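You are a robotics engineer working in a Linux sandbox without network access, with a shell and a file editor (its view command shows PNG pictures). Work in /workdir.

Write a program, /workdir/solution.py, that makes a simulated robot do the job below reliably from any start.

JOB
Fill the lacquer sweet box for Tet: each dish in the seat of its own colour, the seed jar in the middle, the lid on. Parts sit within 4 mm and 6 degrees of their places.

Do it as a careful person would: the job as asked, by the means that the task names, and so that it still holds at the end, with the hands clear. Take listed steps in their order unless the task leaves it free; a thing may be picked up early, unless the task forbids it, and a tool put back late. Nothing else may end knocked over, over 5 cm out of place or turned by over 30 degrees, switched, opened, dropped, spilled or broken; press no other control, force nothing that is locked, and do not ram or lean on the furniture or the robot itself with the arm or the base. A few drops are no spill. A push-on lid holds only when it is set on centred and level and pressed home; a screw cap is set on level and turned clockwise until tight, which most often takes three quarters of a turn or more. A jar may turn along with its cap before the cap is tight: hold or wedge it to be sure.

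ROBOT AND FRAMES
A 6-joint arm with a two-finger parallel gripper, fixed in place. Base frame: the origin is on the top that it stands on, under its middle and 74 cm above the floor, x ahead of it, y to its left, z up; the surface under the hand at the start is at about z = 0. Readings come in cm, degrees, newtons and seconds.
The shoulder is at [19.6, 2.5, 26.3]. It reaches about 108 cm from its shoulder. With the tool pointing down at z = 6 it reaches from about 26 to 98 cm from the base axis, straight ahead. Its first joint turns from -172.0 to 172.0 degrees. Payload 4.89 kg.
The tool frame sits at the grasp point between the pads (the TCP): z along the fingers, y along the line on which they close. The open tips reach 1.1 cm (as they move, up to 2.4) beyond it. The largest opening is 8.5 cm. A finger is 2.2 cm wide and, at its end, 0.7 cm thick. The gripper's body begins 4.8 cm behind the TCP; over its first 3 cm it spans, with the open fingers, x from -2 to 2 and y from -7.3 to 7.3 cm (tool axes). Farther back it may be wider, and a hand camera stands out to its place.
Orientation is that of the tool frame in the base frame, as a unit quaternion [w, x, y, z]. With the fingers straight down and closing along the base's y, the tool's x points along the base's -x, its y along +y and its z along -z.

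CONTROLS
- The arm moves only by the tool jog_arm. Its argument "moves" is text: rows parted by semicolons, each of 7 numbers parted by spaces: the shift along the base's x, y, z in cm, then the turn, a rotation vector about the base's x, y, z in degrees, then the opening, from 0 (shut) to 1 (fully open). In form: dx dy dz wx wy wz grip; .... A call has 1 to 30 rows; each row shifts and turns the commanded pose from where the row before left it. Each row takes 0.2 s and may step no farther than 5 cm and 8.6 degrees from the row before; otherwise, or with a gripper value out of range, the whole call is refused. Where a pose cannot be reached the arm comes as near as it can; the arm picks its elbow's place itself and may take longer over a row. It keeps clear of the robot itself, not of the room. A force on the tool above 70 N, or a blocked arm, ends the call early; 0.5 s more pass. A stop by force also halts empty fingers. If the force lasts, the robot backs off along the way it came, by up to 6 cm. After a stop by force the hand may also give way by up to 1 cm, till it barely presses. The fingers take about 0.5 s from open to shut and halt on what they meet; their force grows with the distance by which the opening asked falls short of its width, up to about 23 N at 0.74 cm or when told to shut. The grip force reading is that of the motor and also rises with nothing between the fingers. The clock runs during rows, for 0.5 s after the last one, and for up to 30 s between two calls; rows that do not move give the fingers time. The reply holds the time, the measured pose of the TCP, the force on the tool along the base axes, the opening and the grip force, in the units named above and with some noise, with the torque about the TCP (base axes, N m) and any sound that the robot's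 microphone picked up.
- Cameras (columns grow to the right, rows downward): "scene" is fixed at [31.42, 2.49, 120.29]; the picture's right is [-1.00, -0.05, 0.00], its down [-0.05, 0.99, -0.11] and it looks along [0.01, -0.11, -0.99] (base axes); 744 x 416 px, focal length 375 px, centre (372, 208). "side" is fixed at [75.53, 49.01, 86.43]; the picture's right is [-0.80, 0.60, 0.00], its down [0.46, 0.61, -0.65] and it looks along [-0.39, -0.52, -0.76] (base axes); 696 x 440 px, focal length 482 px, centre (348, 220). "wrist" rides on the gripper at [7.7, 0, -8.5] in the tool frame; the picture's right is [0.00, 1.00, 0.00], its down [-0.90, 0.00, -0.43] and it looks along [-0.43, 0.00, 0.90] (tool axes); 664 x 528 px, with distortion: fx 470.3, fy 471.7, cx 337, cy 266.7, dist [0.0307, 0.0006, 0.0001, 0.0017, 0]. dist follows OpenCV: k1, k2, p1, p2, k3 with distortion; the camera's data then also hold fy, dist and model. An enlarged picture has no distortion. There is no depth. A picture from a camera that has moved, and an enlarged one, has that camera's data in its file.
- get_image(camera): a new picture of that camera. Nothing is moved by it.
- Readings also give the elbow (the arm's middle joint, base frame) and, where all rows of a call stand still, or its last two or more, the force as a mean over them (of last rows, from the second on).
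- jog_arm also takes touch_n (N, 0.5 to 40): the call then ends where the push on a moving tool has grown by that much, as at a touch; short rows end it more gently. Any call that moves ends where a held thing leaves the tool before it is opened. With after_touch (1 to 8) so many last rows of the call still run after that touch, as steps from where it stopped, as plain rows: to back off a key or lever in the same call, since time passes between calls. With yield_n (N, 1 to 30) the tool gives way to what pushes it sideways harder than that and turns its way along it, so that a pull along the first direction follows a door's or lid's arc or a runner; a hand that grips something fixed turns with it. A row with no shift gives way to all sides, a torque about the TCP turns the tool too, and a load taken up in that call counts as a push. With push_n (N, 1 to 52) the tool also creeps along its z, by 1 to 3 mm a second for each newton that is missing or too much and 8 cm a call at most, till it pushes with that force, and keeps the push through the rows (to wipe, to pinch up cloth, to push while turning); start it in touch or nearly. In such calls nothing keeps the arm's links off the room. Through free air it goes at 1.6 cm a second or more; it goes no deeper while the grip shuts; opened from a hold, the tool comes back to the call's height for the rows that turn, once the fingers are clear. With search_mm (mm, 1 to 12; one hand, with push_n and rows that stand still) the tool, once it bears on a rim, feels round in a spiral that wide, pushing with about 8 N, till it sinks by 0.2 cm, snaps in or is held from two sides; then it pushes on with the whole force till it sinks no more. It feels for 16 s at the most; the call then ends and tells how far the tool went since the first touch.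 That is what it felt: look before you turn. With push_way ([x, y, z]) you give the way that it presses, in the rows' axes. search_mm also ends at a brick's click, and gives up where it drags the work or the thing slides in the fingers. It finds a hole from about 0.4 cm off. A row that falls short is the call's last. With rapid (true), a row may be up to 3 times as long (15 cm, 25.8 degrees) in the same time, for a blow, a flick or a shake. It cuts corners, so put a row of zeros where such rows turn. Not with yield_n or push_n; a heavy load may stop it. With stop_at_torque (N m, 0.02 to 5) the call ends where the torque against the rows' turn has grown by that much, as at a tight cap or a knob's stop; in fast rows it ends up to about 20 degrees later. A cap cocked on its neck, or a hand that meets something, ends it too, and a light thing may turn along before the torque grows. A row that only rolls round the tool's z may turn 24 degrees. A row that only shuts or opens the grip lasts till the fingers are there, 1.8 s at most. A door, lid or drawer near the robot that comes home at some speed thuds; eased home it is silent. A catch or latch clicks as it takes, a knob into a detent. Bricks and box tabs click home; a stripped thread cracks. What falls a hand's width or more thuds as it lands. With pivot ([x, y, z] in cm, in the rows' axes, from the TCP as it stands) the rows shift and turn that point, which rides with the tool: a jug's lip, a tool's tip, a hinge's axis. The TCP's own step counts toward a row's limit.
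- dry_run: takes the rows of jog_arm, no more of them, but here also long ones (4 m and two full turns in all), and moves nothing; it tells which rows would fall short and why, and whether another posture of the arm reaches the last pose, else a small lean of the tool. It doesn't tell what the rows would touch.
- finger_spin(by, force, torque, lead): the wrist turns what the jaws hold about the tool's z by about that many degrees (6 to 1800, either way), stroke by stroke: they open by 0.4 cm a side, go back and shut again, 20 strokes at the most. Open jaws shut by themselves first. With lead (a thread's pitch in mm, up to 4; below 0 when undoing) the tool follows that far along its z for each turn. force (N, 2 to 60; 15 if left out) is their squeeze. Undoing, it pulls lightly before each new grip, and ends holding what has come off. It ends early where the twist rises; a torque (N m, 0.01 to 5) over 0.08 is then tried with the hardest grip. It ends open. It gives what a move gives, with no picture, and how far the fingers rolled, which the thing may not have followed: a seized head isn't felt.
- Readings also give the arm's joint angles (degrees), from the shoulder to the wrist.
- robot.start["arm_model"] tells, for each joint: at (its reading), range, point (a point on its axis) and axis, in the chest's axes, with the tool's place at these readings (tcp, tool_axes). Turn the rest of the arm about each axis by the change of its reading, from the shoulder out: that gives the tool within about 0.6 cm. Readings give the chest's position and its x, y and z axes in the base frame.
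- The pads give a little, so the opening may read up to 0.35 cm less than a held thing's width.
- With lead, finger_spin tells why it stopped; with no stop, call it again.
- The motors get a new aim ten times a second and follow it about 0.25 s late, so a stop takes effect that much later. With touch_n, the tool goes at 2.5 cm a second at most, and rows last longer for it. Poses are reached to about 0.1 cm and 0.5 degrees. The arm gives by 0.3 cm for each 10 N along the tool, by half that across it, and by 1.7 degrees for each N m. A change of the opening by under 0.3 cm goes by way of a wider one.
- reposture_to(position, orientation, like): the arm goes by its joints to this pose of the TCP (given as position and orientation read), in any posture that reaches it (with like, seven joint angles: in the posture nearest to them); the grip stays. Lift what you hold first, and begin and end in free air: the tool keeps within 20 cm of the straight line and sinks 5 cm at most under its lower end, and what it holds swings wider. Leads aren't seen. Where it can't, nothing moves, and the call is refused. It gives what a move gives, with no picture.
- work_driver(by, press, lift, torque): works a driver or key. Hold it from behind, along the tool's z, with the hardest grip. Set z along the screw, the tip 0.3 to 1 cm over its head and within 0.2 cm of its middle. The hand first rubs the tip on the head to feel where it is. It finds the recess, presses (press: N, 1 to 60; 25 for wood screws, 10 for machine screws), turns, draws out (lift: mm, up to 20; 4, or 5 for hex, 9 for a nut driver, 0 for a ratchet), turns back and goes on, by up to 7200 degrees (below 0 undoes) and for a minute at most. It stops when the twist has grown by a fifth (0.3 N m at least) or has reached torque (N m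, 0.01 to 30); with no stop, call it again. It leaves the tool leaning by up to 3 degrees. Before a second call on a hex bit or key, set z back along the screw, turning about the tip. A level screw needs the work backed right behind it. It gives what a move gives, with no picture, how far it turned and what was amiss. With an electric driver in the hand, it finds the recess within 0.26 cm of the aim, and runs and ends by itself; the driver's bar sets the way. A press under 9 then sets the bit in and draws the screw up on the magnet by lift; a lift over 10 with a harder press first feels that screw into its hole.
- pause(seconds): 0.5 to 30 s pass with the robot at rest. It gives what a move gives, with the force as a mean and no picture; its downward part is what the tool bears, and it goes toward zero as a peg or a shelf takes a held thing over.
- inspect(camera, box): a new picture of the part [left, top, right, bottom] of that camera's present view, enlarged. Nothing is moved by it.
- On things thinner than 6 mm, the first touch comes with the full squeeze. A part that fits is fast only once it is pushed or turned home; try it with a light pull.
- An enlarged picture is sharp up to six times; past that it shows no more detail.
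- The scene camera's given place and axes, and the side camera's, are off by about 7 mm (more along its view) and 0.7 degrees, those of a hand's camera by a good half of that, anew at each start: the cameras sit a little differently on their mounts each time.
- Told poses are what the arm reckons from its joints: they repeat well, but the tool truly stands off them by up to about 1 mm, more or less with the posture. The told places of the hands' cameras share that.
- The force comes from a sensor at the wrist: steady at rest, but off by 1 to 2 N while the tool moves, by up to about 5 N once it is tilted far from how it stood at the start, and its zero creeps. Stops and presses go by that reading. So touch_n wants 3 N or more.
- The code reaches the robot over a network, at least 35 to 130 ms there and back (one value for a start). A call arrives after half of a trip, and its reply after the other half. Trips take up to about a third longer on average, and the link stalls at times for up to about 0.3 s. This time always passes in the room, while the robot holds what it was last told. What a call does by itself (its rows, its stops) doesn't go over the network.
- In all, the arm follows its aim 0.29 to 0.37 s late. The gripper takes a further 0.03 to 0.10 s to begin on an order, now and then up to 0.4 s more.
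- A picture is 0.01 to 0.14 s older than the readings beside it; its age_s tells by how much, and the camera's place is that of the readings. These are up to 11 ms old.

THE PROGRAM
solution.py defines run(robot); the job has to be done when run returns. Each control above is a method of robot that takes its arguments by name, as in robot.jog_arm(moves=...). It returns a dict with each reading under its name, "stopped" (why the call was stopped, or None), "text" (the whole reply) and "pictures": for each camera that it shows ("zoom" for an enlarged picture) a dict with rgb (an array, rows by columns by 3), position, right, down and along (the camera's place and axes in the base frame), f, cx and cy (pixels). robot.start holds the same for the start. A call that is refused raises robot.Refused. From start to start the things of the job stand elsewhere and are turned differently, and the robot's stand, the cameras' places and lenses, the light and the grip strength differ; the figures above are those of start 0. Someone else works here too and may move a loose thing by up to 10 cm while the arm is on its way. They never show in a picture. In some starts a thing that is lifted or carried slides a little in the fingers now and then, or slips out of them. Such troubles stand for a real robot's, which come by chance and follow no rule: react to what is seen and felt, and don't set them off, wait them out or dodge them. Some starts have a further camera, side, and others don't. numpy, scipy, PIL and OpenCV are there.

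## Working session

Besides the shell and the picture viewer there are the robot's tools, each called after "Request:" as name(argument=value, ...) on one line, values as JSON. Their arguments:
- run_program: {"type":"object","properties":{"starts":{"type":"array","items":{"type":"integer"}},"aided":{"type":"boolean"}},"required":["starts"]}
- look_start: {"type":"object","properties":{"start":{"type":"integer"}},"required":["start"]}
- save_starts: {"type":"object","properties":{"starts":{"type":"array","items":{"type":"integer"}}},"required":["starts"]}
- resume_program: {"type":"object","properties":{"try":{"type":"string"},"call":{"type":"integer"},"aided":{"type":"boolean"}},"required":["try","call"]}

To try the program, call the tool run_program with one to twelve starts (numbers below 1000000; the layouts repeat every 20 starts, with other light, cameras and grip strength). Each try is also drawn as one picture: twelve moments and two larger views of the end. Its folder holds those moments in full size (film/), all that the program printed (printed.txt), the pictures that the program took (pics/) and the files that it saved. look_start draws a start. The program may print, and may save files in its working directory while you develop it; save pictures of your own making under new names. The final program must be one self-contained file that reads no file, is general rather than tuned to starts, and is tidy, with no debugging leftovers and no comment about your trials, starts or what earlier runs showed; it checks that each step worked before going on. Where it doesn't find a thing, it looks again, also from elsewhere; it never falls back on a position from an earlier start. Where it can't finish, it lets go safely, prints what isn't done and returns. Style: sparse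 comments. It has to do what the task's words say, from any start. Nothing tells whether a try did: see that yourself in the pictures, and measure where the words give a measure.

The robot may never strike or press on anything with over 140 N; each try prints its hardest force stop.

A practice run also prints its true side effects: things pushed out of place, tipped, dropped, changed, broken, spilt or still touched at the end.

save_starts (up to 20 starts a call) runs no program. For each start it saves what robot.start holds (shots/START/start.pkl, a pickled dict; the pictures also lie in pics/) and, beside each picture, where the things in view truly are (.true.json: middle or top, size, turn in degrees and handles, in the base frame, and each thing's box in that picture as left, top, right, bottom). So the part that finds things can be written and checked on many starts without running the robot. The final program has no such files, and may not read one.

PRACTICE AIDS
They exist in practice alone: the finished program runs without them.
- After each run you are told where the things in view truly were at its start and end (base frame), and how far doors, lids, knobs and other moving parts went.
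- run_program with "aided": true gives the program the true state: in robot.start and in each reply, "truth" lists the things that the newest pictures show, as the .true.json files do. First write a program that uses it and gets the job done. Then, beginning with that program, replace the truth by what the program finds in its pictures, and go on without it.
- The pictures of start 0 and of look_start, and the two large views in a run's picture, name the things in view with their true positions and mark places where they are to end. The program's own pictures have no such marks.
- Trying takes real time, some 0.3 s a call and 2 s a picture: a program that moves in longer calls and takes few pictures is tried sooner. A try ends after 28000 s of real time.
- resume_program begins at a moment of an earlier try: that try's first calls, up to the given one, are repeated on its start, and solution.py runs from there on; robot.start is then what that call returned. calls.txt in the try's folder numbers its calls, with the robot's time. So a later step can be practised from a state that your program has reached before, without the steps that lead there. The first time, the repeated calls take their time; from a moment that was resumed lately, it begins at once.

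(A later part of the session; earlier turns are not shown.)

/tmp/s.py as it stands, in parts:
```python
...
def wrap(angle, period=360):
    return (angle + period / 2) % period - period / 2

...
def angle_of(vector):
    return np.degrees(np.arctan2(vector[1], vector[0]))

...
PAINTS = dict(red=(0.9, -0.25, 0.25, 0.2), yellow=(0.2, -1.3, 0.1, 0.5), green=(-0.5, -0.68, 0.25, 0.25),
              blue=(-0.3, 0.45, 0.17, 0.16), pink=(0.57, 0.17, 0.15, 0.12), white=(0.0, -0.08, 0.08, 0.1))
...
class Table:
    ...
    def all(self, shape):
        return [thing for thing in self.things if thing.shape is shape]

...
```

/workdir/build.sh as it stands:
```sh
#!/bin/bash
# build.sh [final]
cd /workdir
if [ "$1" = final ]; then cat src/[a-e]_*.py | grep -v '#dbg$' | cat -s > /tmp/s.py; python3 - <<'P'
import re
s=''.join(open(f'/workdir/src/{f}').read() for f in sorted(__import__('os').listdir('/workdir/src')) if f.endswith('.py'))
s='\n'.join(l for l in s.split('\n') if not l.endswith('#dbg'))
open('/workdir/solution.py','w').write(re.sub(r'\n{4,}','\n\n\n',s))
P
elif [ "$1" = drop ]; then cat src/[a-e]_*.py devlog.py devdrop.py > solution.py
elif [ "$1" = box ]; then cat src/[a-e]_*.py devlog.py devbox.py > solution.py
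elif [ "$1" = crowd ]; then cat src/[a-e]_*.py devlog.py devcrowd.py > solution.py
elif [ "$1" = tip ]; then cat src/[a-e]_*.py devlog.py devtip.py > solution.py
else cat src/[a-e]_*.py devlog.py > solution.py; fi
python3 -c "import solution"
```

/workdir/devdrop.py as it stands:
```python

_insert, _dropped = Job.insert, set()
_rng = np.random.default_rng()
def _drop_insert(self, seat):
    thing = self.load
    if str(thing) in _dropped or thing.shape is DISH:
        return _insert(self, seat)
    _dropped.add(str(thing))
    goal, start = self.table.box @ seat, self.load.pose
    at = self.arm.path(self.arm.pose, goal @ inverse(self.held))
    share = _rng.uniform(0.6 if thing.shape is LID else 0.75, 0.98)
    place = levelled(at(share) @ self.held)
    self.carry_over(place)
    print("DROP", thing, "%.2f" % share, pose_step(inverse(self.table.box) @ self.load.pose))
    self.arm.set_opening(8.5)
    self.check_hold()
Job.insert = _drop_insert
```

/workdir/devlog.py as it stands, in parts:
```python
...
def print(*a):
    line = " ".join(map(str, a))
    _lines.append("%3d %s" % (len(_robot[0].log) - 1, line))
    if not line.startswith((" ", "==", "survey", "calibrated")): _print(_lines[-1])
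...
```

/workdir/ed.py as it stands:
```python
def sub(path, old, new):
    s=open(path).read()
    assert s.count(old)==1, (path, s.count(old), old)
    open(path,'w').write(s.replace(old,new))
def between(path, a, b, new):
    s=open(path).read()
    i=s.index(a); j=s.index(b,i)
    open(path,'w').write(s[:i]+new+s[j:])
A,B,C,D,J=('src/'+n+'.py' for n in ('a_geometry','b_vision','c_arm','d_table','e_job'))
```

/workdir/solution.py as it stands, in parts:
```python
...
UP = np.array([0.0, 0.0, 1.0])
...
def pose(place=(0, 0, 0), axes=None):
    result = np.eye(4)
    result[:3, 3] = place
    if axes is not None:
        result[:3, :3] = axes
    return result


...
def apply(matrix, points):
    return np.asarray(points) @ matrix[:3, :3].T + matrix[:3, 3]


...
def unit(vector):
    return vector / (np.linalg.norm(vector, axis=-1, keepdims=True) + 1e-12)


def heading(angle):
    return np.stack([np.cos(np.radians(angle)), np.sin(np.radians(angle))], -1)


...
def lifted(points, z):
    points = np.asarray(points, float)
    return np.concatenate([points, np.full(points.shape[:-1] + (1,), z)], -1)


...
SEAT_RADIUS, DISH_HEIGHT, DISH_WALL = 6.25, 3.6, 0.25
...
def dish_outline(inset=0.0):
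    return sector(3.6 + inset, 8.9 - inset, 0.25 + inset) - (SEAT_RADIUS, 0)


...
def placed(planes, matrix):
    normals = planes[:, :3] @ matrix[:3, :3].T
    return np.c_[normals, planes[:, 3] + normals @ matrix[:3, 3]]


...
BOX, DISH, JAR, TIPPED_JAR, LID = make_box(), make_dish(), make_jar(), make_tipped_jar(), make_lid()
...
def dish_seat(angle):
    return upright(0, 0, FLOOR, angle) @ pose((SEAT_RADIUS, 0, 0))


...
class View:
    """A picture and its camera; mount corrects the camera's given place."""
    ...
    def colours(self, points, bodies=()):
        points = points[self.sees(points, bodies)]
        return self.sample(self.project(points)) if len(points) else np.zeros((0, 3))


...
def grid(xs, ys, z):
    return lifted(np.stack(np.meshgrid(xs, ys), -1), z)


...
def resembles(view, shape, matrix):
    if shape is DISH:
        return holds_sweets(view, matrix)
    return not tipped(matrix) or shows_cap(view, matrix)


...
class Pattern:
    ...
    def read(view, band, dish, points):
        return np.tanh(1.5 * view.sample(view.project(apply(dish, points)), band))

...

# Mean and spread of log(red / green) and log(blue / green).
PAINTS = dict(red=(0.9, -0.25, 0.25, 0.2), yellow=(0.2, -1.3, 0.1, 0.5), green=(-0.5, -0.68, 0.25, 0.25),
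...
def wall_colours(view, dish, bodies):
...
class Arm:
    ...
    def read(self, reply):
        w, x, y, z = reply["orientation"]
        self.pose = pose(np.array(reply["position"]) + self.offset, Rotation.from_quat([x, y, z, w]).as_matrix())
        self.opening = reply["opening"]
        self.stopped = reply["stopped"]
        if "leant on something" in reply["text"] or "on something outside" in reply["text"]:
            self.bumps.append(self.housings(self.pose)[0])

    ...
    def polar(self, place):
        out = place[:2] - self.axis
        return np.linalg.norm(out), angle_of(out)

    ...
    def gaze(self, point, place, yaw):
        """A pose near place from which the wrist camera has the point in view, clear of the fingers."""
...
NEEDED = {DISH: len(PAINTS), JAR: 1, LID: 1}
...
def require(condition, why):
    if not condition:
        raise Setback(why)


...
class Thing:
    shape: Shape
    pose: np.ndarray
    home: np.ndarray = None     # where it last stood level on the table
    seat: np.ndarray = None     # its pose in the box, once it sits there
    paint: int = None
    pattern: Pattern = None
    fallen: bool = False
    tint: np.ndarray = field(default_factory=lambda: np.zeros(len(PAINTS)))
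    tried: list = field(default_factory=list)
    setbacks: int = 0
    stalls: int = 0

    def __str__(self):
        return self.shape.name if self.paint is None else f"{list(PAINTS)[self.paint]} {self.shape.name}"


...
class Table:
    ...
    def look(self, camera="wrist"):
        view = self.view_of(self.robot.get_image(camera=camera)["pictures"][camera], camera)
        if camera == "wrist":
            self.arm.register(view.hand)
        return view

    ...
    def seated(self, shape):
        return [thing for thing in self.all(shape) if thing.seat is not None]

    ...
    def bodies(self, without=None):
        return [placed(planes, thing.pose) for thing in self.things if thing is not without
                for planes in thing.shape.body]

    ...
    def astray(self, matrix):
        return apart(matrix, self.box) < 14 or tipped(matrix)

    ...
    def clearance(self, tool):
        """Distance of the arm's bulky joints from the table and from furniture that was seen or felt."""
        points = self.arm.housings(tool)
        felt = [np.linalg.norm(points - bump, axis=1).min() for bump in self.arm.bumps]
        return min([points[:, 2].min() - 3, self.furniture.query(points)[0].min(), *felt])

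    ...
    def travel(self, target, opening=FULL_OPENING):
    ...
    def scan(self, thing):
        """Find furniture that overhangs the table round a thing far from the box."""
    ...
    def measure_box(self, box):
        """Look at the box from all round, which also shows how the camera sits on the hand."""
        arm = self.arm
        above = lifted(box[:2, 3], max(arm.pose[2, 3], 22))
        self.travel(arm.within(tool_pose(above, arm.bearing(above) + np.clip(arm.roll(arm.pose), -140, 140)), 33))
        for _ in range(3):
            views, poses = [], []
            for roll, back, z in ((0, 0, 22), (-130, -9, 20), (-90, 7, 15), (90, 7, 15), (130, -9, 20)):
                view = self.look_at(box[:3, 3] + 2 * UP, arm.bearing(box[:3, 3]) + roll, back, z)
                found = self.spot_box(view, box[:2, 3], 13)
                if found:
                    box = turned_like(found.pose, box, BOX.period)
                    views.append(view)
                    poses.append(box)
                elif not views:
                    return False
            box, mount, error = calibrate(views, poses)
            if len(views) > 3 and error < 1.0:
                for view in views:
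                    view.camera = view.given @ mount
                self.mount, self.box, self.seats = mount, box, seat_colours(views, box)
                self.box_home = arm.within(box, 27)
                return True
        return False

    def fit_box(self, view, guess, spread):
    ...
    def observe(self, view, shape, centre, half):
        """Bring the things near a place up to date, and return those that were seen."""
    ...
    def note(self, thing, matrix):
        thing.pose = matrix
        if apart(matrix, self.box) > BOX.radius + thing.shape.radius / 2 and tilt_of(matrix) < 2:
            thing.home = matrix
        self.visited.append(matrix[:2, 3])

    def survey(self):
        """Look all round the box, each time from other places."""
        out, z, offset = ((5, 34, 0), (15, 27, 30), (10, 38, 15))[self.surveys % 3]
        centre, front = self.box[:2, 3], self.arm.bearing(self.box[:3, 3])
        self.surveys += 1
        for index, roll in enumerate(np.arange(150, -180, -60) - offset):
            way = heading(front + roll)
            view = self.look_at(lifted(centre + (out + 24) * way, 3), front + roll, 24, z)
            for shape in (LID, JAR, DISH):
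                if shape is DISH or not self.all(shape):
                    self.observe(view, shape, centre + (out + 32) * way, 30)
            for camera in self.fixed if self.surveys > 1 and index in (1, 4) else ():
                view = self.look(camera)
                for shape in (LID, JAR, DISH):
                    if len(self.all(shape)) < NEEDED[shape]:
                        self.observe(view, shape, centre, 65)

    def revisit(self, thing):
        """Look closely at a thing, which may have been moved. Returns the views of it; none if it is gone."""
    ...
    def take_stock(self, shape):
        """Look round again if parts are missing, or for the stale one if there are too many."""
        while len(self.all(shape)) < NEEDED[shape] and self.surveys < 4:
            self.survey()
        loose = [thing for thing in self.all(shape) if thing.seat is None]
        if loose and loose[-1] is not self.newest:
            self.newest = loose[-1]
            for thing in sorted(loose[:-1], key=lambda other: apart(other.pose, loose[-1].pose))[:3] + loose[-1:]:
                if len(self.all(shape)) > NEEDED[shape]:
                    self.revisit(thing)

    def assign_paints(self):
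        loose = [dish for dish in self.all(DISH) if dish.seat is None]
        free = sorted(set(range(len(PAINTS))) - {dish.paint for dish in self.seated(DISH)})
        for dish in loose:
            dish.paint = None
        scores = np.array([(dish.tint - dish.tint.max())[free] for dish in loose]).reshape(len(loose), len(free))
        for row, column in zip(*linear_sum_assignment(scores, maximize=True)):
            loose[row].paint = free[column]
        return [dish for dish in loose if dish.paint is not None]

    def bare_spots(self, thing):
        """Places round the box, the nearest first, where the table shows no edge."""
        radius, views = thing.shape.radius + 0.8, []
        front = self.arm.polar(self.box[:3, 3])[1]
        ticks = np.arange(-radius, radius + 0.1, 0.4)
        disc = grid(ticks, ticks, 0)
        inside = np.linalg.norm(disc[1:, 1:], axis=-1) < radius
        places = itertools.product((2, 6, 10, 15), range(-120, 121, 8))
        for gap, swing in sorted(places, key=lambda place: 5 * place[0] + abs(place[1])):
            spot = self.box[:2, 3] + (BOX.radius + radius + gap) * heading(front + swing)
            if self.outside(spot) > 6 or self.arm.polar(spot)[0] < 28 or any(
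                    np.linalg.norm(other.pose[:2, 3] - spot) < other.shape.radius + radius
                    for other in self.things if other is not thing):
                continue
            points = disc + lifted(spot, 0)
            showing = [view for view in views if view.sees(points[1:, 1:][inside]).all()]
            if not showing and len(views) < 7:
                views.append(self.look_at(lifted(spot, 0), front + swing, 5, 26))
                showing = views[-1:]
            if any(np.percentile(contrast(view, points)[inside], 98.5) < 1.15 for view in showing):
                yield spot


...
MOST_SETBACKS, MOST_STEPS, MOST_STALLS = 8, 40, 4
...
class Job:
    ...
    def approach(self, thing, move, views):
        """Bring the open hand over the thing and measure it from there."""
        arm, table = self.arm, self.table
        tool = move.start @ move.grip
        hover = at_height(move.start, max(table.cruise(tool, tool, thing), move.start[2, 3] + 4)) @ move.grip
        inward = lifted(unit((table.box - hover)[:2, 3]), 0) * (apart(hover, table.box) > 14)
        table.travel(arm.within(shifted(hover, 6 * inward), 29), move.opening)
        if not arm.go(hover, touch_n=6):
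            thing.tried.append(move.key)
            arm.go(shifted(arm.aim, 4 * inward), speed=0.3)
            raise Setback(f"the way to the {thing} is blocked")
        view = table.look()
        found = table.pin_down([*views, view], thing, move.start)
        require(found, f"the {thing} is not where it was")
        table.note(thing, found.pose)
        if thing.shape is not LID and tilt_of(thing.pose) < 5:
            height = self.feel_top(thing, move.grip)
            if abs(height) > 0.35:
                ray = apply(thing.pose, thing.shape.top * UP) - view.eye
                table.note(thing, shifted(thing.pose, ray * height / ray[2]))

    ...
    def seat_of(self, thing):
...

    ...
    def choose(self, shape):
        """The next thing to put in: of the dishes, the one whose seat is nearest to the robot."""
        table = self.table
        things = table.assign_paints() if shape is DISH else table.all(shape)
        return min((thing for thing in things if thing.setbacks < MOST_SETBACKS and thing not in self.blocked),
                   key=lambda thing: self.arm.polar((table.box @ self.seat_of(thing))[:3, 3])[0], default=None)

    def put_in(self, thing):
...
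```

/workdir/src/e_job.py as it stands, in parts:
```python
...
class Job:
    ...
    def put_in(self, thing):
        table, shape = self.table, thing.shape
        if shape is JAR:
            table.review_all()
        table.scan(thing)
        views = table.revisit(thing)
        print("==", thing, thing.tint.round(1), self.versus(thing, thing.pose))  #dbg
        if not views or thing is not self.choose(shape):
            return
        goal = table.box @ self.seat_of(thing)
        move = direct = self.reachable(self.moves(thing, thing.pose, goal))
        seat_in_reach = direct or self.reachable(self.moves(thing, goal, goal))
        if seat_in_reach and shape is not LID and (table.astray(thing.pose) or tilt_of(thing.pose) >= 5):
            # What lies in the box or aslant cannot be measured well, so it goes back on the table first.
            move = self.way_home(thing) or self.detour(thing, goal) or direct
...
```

```bash
cd /workdir; cat > t74.py <<'E'
from dev import *
import collections
R=pickle.load(open('colours.pkl','rb')); names=list(PAINTS); S=pickle.load(open('seats.pkl','rb'))
def pol(S):
    L=np.log(S+3); c=L[:,::2]-L[:,1:2]; return np.linalg.norm(c,axis=1),angle_of(c.T)
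def votes(p,H,lo,span):
    m,h=p
    return np.r_[np.clip((m-lo)/span,0,1)@np.exp(-(wrap(h[:,None]-H[:,0])/H[:,1])**2/2)/max(len(m),30),0]
PERM=np.array(list(itertools.permutations(range(6))))
def margin(M):
    t=M[...,np.arange(6),PERM].sum(-1); return t[...,0]-t[...,1:].max(-1)
G=collections.defaultdict(lambda:collections.defaultdict(list))
for r in R:
    if '000_' not in r['pic']: G[r['run']][r['name']].append(pol(np.vstack([r['rim'],r['wall']])))
SP=[(run,[pol(np.vstack([v[a] for v in o])) for a in range(6)]) for run,o in S]
for run,p in sorted(SP,key=lambda x:-np.median(x[1][0][1]))[:4]+sorted(SP,key=lambda x:np.median(x[1][4][1]))[:3]: print(run,np.array([np.median(h) for m,h in p]).round(),np.array([np.median(m) for m,h in p]))
def test(H,lo=.15,span=.2):
    H=np.array(H); rng=np.random.default_rng(0); M=[]
    for g in G.values():
        if not all(g[n] for n in names): continue
        V=[np.array([votes(p,H,lo,span) for p in g[n]]) for n in names]
        M.append(margin(np.stack([v[rng.integers(len(v),size=150)] for v in V],1)))
    M=np.concatenate(M); Ms=np.array([margin(np.array([votes(q,H,lo,span) for q in p])) for _,p in SP])
    print(H.tolist(),lo,span,'wrong %.4f'%(M<=0).mean(),np.percentile(M,[0,.1,1,5,25]),'<.35 %.2f'%(M<.35).mean(),'seats',np.percentile(Ms,[0,5,50]))
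rest=[(-81,10),(-133,20),(120,22)]
for red,pink in (((-12,14),(19,13)),((-15,18),(25,18)),((-18,20),(28,20)),((-15,16),(28,20)),((-20,20),(30,24)),((-20,17),(28,22))):
    test([red,*rest,pink])
for lo,span in ((.1,.2),(.12,.15),(.15,.1),(.2,.2)): test([(-18,20),*rest,(28,20)],lo,span)
test([(-18,20),(-85,12),(-130,20),(115,30),(28,20)])
test([(-18,20),(-88,20),(-135,20),(118,20),(28,20)])
E
python3 t74.py
```

```text
runs/016_start14 [   7.  -88. -150.  128.   41.  -40.] [0.54 0.77 0.78 0.78 0.43 0.  ]
runs/013_start14 [   7.  -87. -150.  128.   41.   14.] [0.55 0.77 0.76 0.78 0.42 0.  ]
runs/014_start14 [   6.  -87. -150.  128.   41.   -3.] [0.55 0.77 0.78 0.78 0.43 0.  ]
runs/020_start10 [  -0.  -83. -144.  128.   27. -160.] [0.78 1.06 0.89 0.8  0.59 0.02]
runs/029_start111 [ -12.  -80. -130.  123.   10.  -71.] [0.99 0.94 0.79 0.49 0.56 0.1 ]
runs/028_start107 [ -11.  -84. -128.  123.   13.  -80.] [0.95 0.93 0.84 0.58 0.53 0.04]
runs/036_start414 [  -9.  -80. -132.  125.   15.  -85.] [0.83 1.33 0.74 0.6  0.58 0.09]
[[-12, 14], [-81, 10], [-133, 20], [120, 22], [19, 13]] 0.15 0.2 wrong 0.0058 [-0.23 -0.05  0.03  0.14  0.32] <.35 0.31 seats [0.1  0.46 0.86]
[[-15, 18], [-81, 10], [-133, 20], [120, 22], [25, 18]] 0.15 0.2 wrong 0.0058 [-0.15 -0.02  0.02  0.15  0.33] <.35 0.28 seats [0.52 0.56 0.84]
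[[-18, 20], [-81, 10], [-133, 20], [120, 22], [28, 20]] 0.15 0.2 wrong 0.0068 [-0.14 -0.03  0.02  0.15  0.33] <.35 0.28 seats [0.5  0.57 0.8 ]
[[-15, 16], [-81, 10], [-133, 20], [120, 22], [28, 20]] 0.15 0.2 wrong 0.0048 [-0.13  0.    0.03  0.14  0.32] <.35 0.30 seats [0.44 0.57 0.81]
[[-20, 20], [-81, 10], [-133, 20], [120, 22], [30, 24]] 0.15 0.2 wrong 0.0052 [-0.15 -0.02  0.03  0.15  0.33] <.35 0.28 seats [0.44 0.57 0.75]
[[-20, 17], [-81, 10], [-133, 20], [120, 22], [28, 22]] 0.15 0.2 wrong 0.0052 [-0.14 -0.02  0.03  0.15  0.32] <.35 0.30 seats [0.33 0.51 0.68]
[[-18, 20], [-81, 10], [-133, 20], [120, 22], [28, 20]] 0.1 0.2 wrong 0.0059 [-0.11 -0.01  0.05  0.18  0.37] <.35 0.20 seats [0.5  0.67 0.8 ]
[[-18, 20], [-81, 10], [-133, 20], [120, 22], [28, 20]] 0.12 0.15 wrong 0.0057 [-0.11 -0.01  0.05  0.17  0.37] <.35 0.21 seats [0.5  0.67 0.8 ]
[[-18, 20], [-81, 10], [-133, 20], [120, 22], [28, 20]] 0.15 0.1 wrong 0.0063 [-0.11 -0.02  0.04  0.17  0.37] <.35 0.22 seats [0.5  0.67 0.8 ]
[[-18, 20], [-81, 10], [-133, 20], [120, 22], [28, 20]] 0.2 0.2 wrong 0.0068 [-0.15 -0.04  0.    0.11  0.29] <.35 0.38 seats [0.37 0.49 0.79]
[[-18, 20], [-85, 12], [-130, 20], [115, 30], [28, 20]] 0.15 0.2 wrong 0.0068 [-0.14 -0.03  0.02  0.16  0.34] <.35 0.27 seats [0.5  0.57 0.8 ]
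[[-18, 20], [-88, 20], [-135, 20], [118, 20], [28, 20]] 0.15 0.2 wrong 0.0076 [-0.14 -0.03  0.02  0.15  0.32] <.35 0.30 seats [0.5  0.57 0.8 ]
```

```bash
cd /workdir; cp -r src src_036; python3 - <<'E'
from ed import *
s=open(B).read(); i=s.index('# Mean and spread of log(red')
open(B,'w').write(s[:i]+'''PAINTS = ("red", "yellow", "green", "blue", "pink", "white")
# Each colour's direction in the plane of log(red / green) and log(blue / green), and its spread.
HUES, HUE_SPREADS = np.array([-16, -83, -135, 120, 27]), np.array([18, 11, 20, 24, 19])


def likeness(samples):
    """Share of the samples that show each paint. White gets none, since glare makes any paint look white."""
    logs = np.log(samples + 3)
    chroma = logs[:, ::2] - logs[:, 1:2]
    strength = np.clip((np.linalg.norm(chroma, axis=1) - 0.12) / 0.15, 0, 1)
    nearness = np.exp(-(wrap(angle_of(chroma.T)[:, None] - HUES) / HUE_SPREADS) ** 2 / 2)
    return np.r_[strength @ nearness / max(len(samples), 30), 0]


def dish_colours(view, dish, bodies):
    """Samples of the rim and of the walls that face the camera."""
    def row(corners, index, density):
        a, b = corners[index - 1], corners[index]
        return a + (b - a) * np.linspace(0.1, 0.9, int(density * np.linalg.norm(b - a)))[:, None]
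    points = []
    for index in range(4):
        points.append(lifted(row(dish_outline(DISH_WALL / 2), index, 3), DISH_HEIGHT - 0.08))
        wall = row(dish_outline(), index, 2)
        out = dish[:3, :3] @ np.cross(lifted(unit(wall[-1] - wall[0]), 0), UP)
        if unit(view.eye - apply(dish, lifted(wall.mean(0), 2))) @ out > 0.2:
            points += [lifted(wall, z) for z in (1.3, 1.9, 2.5, 3.0)]
    return view.colours(apply(dish, np.vstack(points)), bodies)


def pair_up(scores):
    """The best pairs of row and column, each with the loss of the best pairing without it."""
    best = linear_sum_assignment(scores, maximize=True)
    for row, column in zip(*best):
        barred = scores.copy()
        barred[row, column] = -99
        yield row, column, scores[best].sum() - barred[linear_sum_assignment(barred, maximize=True)].sum()


def seat_colours(views, box):
    """The angle of each paint's seat in the box, and how clear the least clear of them is."""
    floor = grid(np.linspace(-1.2, 1.3, 5), np.linspace(-1.2, 1.2, 4), 0).reshape(-1, 3)
    walls = [placed(planes, box) for planes in BOX.hollows]
    scores = [likeness(np.vstack([view.colours(apply(box @ dish_seat(angle), floor), walls) for view in views]))
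              for angle in range(0, 360, 60)]
    _, seats, margins = zip(*pair_up(np.transpose(scores)))
    return 60 * np.array(seats), min(margins)
''')
sub(D,'''            if len(views) > 3 and error < 1.0:
                for view in views:
                    view.camera = view.given @ mount
                self.mount, self.box, self.seats = mount, box, seat_colours(views, box)
''','''            for view in views:
                view.camera = view.given @ mount
            seats, margin = seat_colours(views, box)
            print("   seats", seats, "%.2f" % margin)  #dbg
            if len(views) > 3 and error < 1.0 and margin > 0.1:
                self.mount, self.box, self.seats = mount, box, seats
''')
sub(D,'''f"{list(PAINTS)[self.paint]} {self.shape.name}"''','''f"{PAINTS[self.paint]} {self.shape.name}"''')
sub(D,'''    paint: int = None
''','''    paint: int = None
    sure: bool = True           # whether its paint is beyond doubt
''')
sub(D,'''    stalls: int = 0
''','''    stalls: int = 0
    studies: int = 0
''')
sub(D,'''                if shape is DISH:
                    thing.tint = thing.tint + likeness(wall_colours(close, matrix, self.bodies(thing)))
        return seen
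''','''                self.note_paint(thing, close)
        return seen
''')
sub(D,'''    def survey(self):''','''    def note_paint(self, thing, view):
        if thing.shape is DISH and not self.astray(thing.pose):
            thing.tint = thing.tint + likeness(dish_colours(view, thing.pose, self.bodies(thing)))

    def survey(self):''')
between(D,'    def assign_paints(self):','    def bare_spots','''    def assign_paints(self):
        loose = [dish for dish in self.all(DISH) if dish.seat is None]
        free = sorted(set(range(len(PAINTS))) - {dish.paint for dish in self.seated(DISH)})
        for dish in loose:
            dish.paint = None
        scores = np.array([(dish.tint - dish.tint.max())[free] for dish in loose]).reshape(len(loose), len(free))
        for row, column, margin in pair_up(scores):
            dish = loose[row]
            dish.paint = free[column]
            dish.sure = margin > 0.4 and dish.tint[dish.paint] > 0.2 * (dish.tint.max() - 0.5)
        return [dish for dish in loose if dish.paint is not None]

    def study_paints(self):
        """Look from other sides at the dishes whose paint is in doubt."""
        while doubtful := [dish for dish in self.assign_paints() if not dish.sure and dish.studies < 4]:
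            dish = min(doubtful, key=lambda other: (other.studies, other.tint.max(), other.paint))
            swing, back = ((0, 2), (70, 6), (-70, 6), (0, 12))[dish.studies]
            dish.studies += 1
            self.scan(dish)
            point = dish.pose[:3, 3] + 3 * UP
            way = angle_of(point - self.box[:3, 3]) + swing
            tool = self.arm.gaze(point, lifted(point[:2] - back * heading(way), 17), way)
            if self.clearance(tool) > 9:
                self.travel(tool)
                self.observe(self.look(), DISH, point[:2], 4)
            print("STUDY", dish, dish.studies, dish.tint, "clear %.1f" % self.clearance(tool))  #dbg

''')
sub(D,'''                if len(self.all(shape)) > NEEDED[shape]:
                    self.revisit(thing)
''','''                if len(self.all(shape)) > NEEDED[shape]:
                    self.revisit(thing)
        self.study_paints()
''')
sub(J,'''        """The next thing to put in: of the dishes, the one whose seat is nearest to the robot."""
        table = self.table
        things = table.assign_paints() if shape is DISH else table.all(shape)
        return min((thing for thing in things if thing.setbacks < MOST_SETBACKS and thing not in self.blocked),
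                   key=lambda thing: self.arm.polar((table.box @ self.seat_of(thing))[:3, 3])[0], default=None)
''','''        """The next thing to put in: of the dishes of sure paint, the one whose seat is nearest to the robot."""
        table = self.table
        things = table.assign_paints() if shape is DISH else table.all(shape)
        return min((thing for thing in things if thing.setbacks < MOST_SETBACKS and thing not in self.blocked),
                   key=lambda thing: (not thing.sure, self.arm.polar((table.box @ self.seat_of(thing))[:3, 3])[0]),
                   default=None)
''')
sub(J,'''        table.note(thing, found.pose)
        if thing.shape is not LID and''','''        table.note(thing, found.pose)
        paint = thing.paint
        table.note_paint(thing, view)
        table.assign_paints()
        require(thing.paint == paint, "a dish has another colour than it seemed to have")
        if thing.shape is not LID and''')
sub(J,'thing.tint.round(1)','thing.tint.round(2), thing.sure')
E
./build.sh; awk 'length>120 && !/#dbg/' solution.py; python3 - <<'E'
from dev import *
print(list(pair_up(np.zeros((0,0)))), list(pair_up(np.zeros((1,1)))), list(pair_up(np.zeros((0,3)))), list(pair_up(np.zeros((2,0)))), likeness(np.zeros((0,3))))
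R=pickle.load(open('colours.pkl','rb'))
for r in R:
    if r['run']=='runs/036_start411' and r['name'] in('green','white'):
        f=r['run']+'/pics/'+r['pic']; pic=json.load(open(f+'.json')); pic['rgb']=cv2.imread(f+'.png')[:,:,::-1]
        print(r['pic'],r['name'],likeness(dish_colours(View(pic,opening=8.5),r['pose'],[])))
E
```

```text
                extra = [l for l in r["text"].split("\n") if l.split(":")[0] not in ("time","position","orientation","force","torque","opening","gripper_force","joint angles","elbow","chest position","chest axes","mean force","joints allow a turn about the tool's z of")]
                if extra: print("   [%d] t=%s" % (len(self.log)-1, r["time"]), r["position"], r["force"], r["opening"], " | ".join(e[:34] if "changed by as much" in e else e[:150] for e in extra))
[] [(np.int64(0), np.int64(0), np.float64(99.0))] [] [] [0. 0. 0. 0. 0. 0.]
029_zoom green [0.   0.   0.37 0.   0.   0.  ]
034_zoom white [0. 0. 0. 0. 0. 0.]
034_zoom green [0. 0. 0. 0. 0. 0.]
036_zoom green [0.   0.   0.01 0.   0.   0.  ]
103_wrist white [0.13 0.   0.   0.   0.   0.  ]
103_wrist green [0.   0.   0.24 0.   0.   0.  ]
104_zoom white [0. 0. 0. 0. 0. 0.]
109_wrist green [0.  0.  0.7 0.  0.  0. ]
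115_wrist green [0.  0.  0.7 0.  0.  0. ]
118_wrist green [0.   0.   0.71 0.   0.   0.  ]
186_wrist white [0. 0. 0. 0. 0. 0.]
217_wrist white [0. 0. 0. 0. 0. 0.]
222_wrist white [0. 0. 0. 0. 0. 0.]
227_wrist white [0. 0. 0. 0. 0. 0.]
231_wrist white [0. 0. 0. 0. 0. 0.]
```

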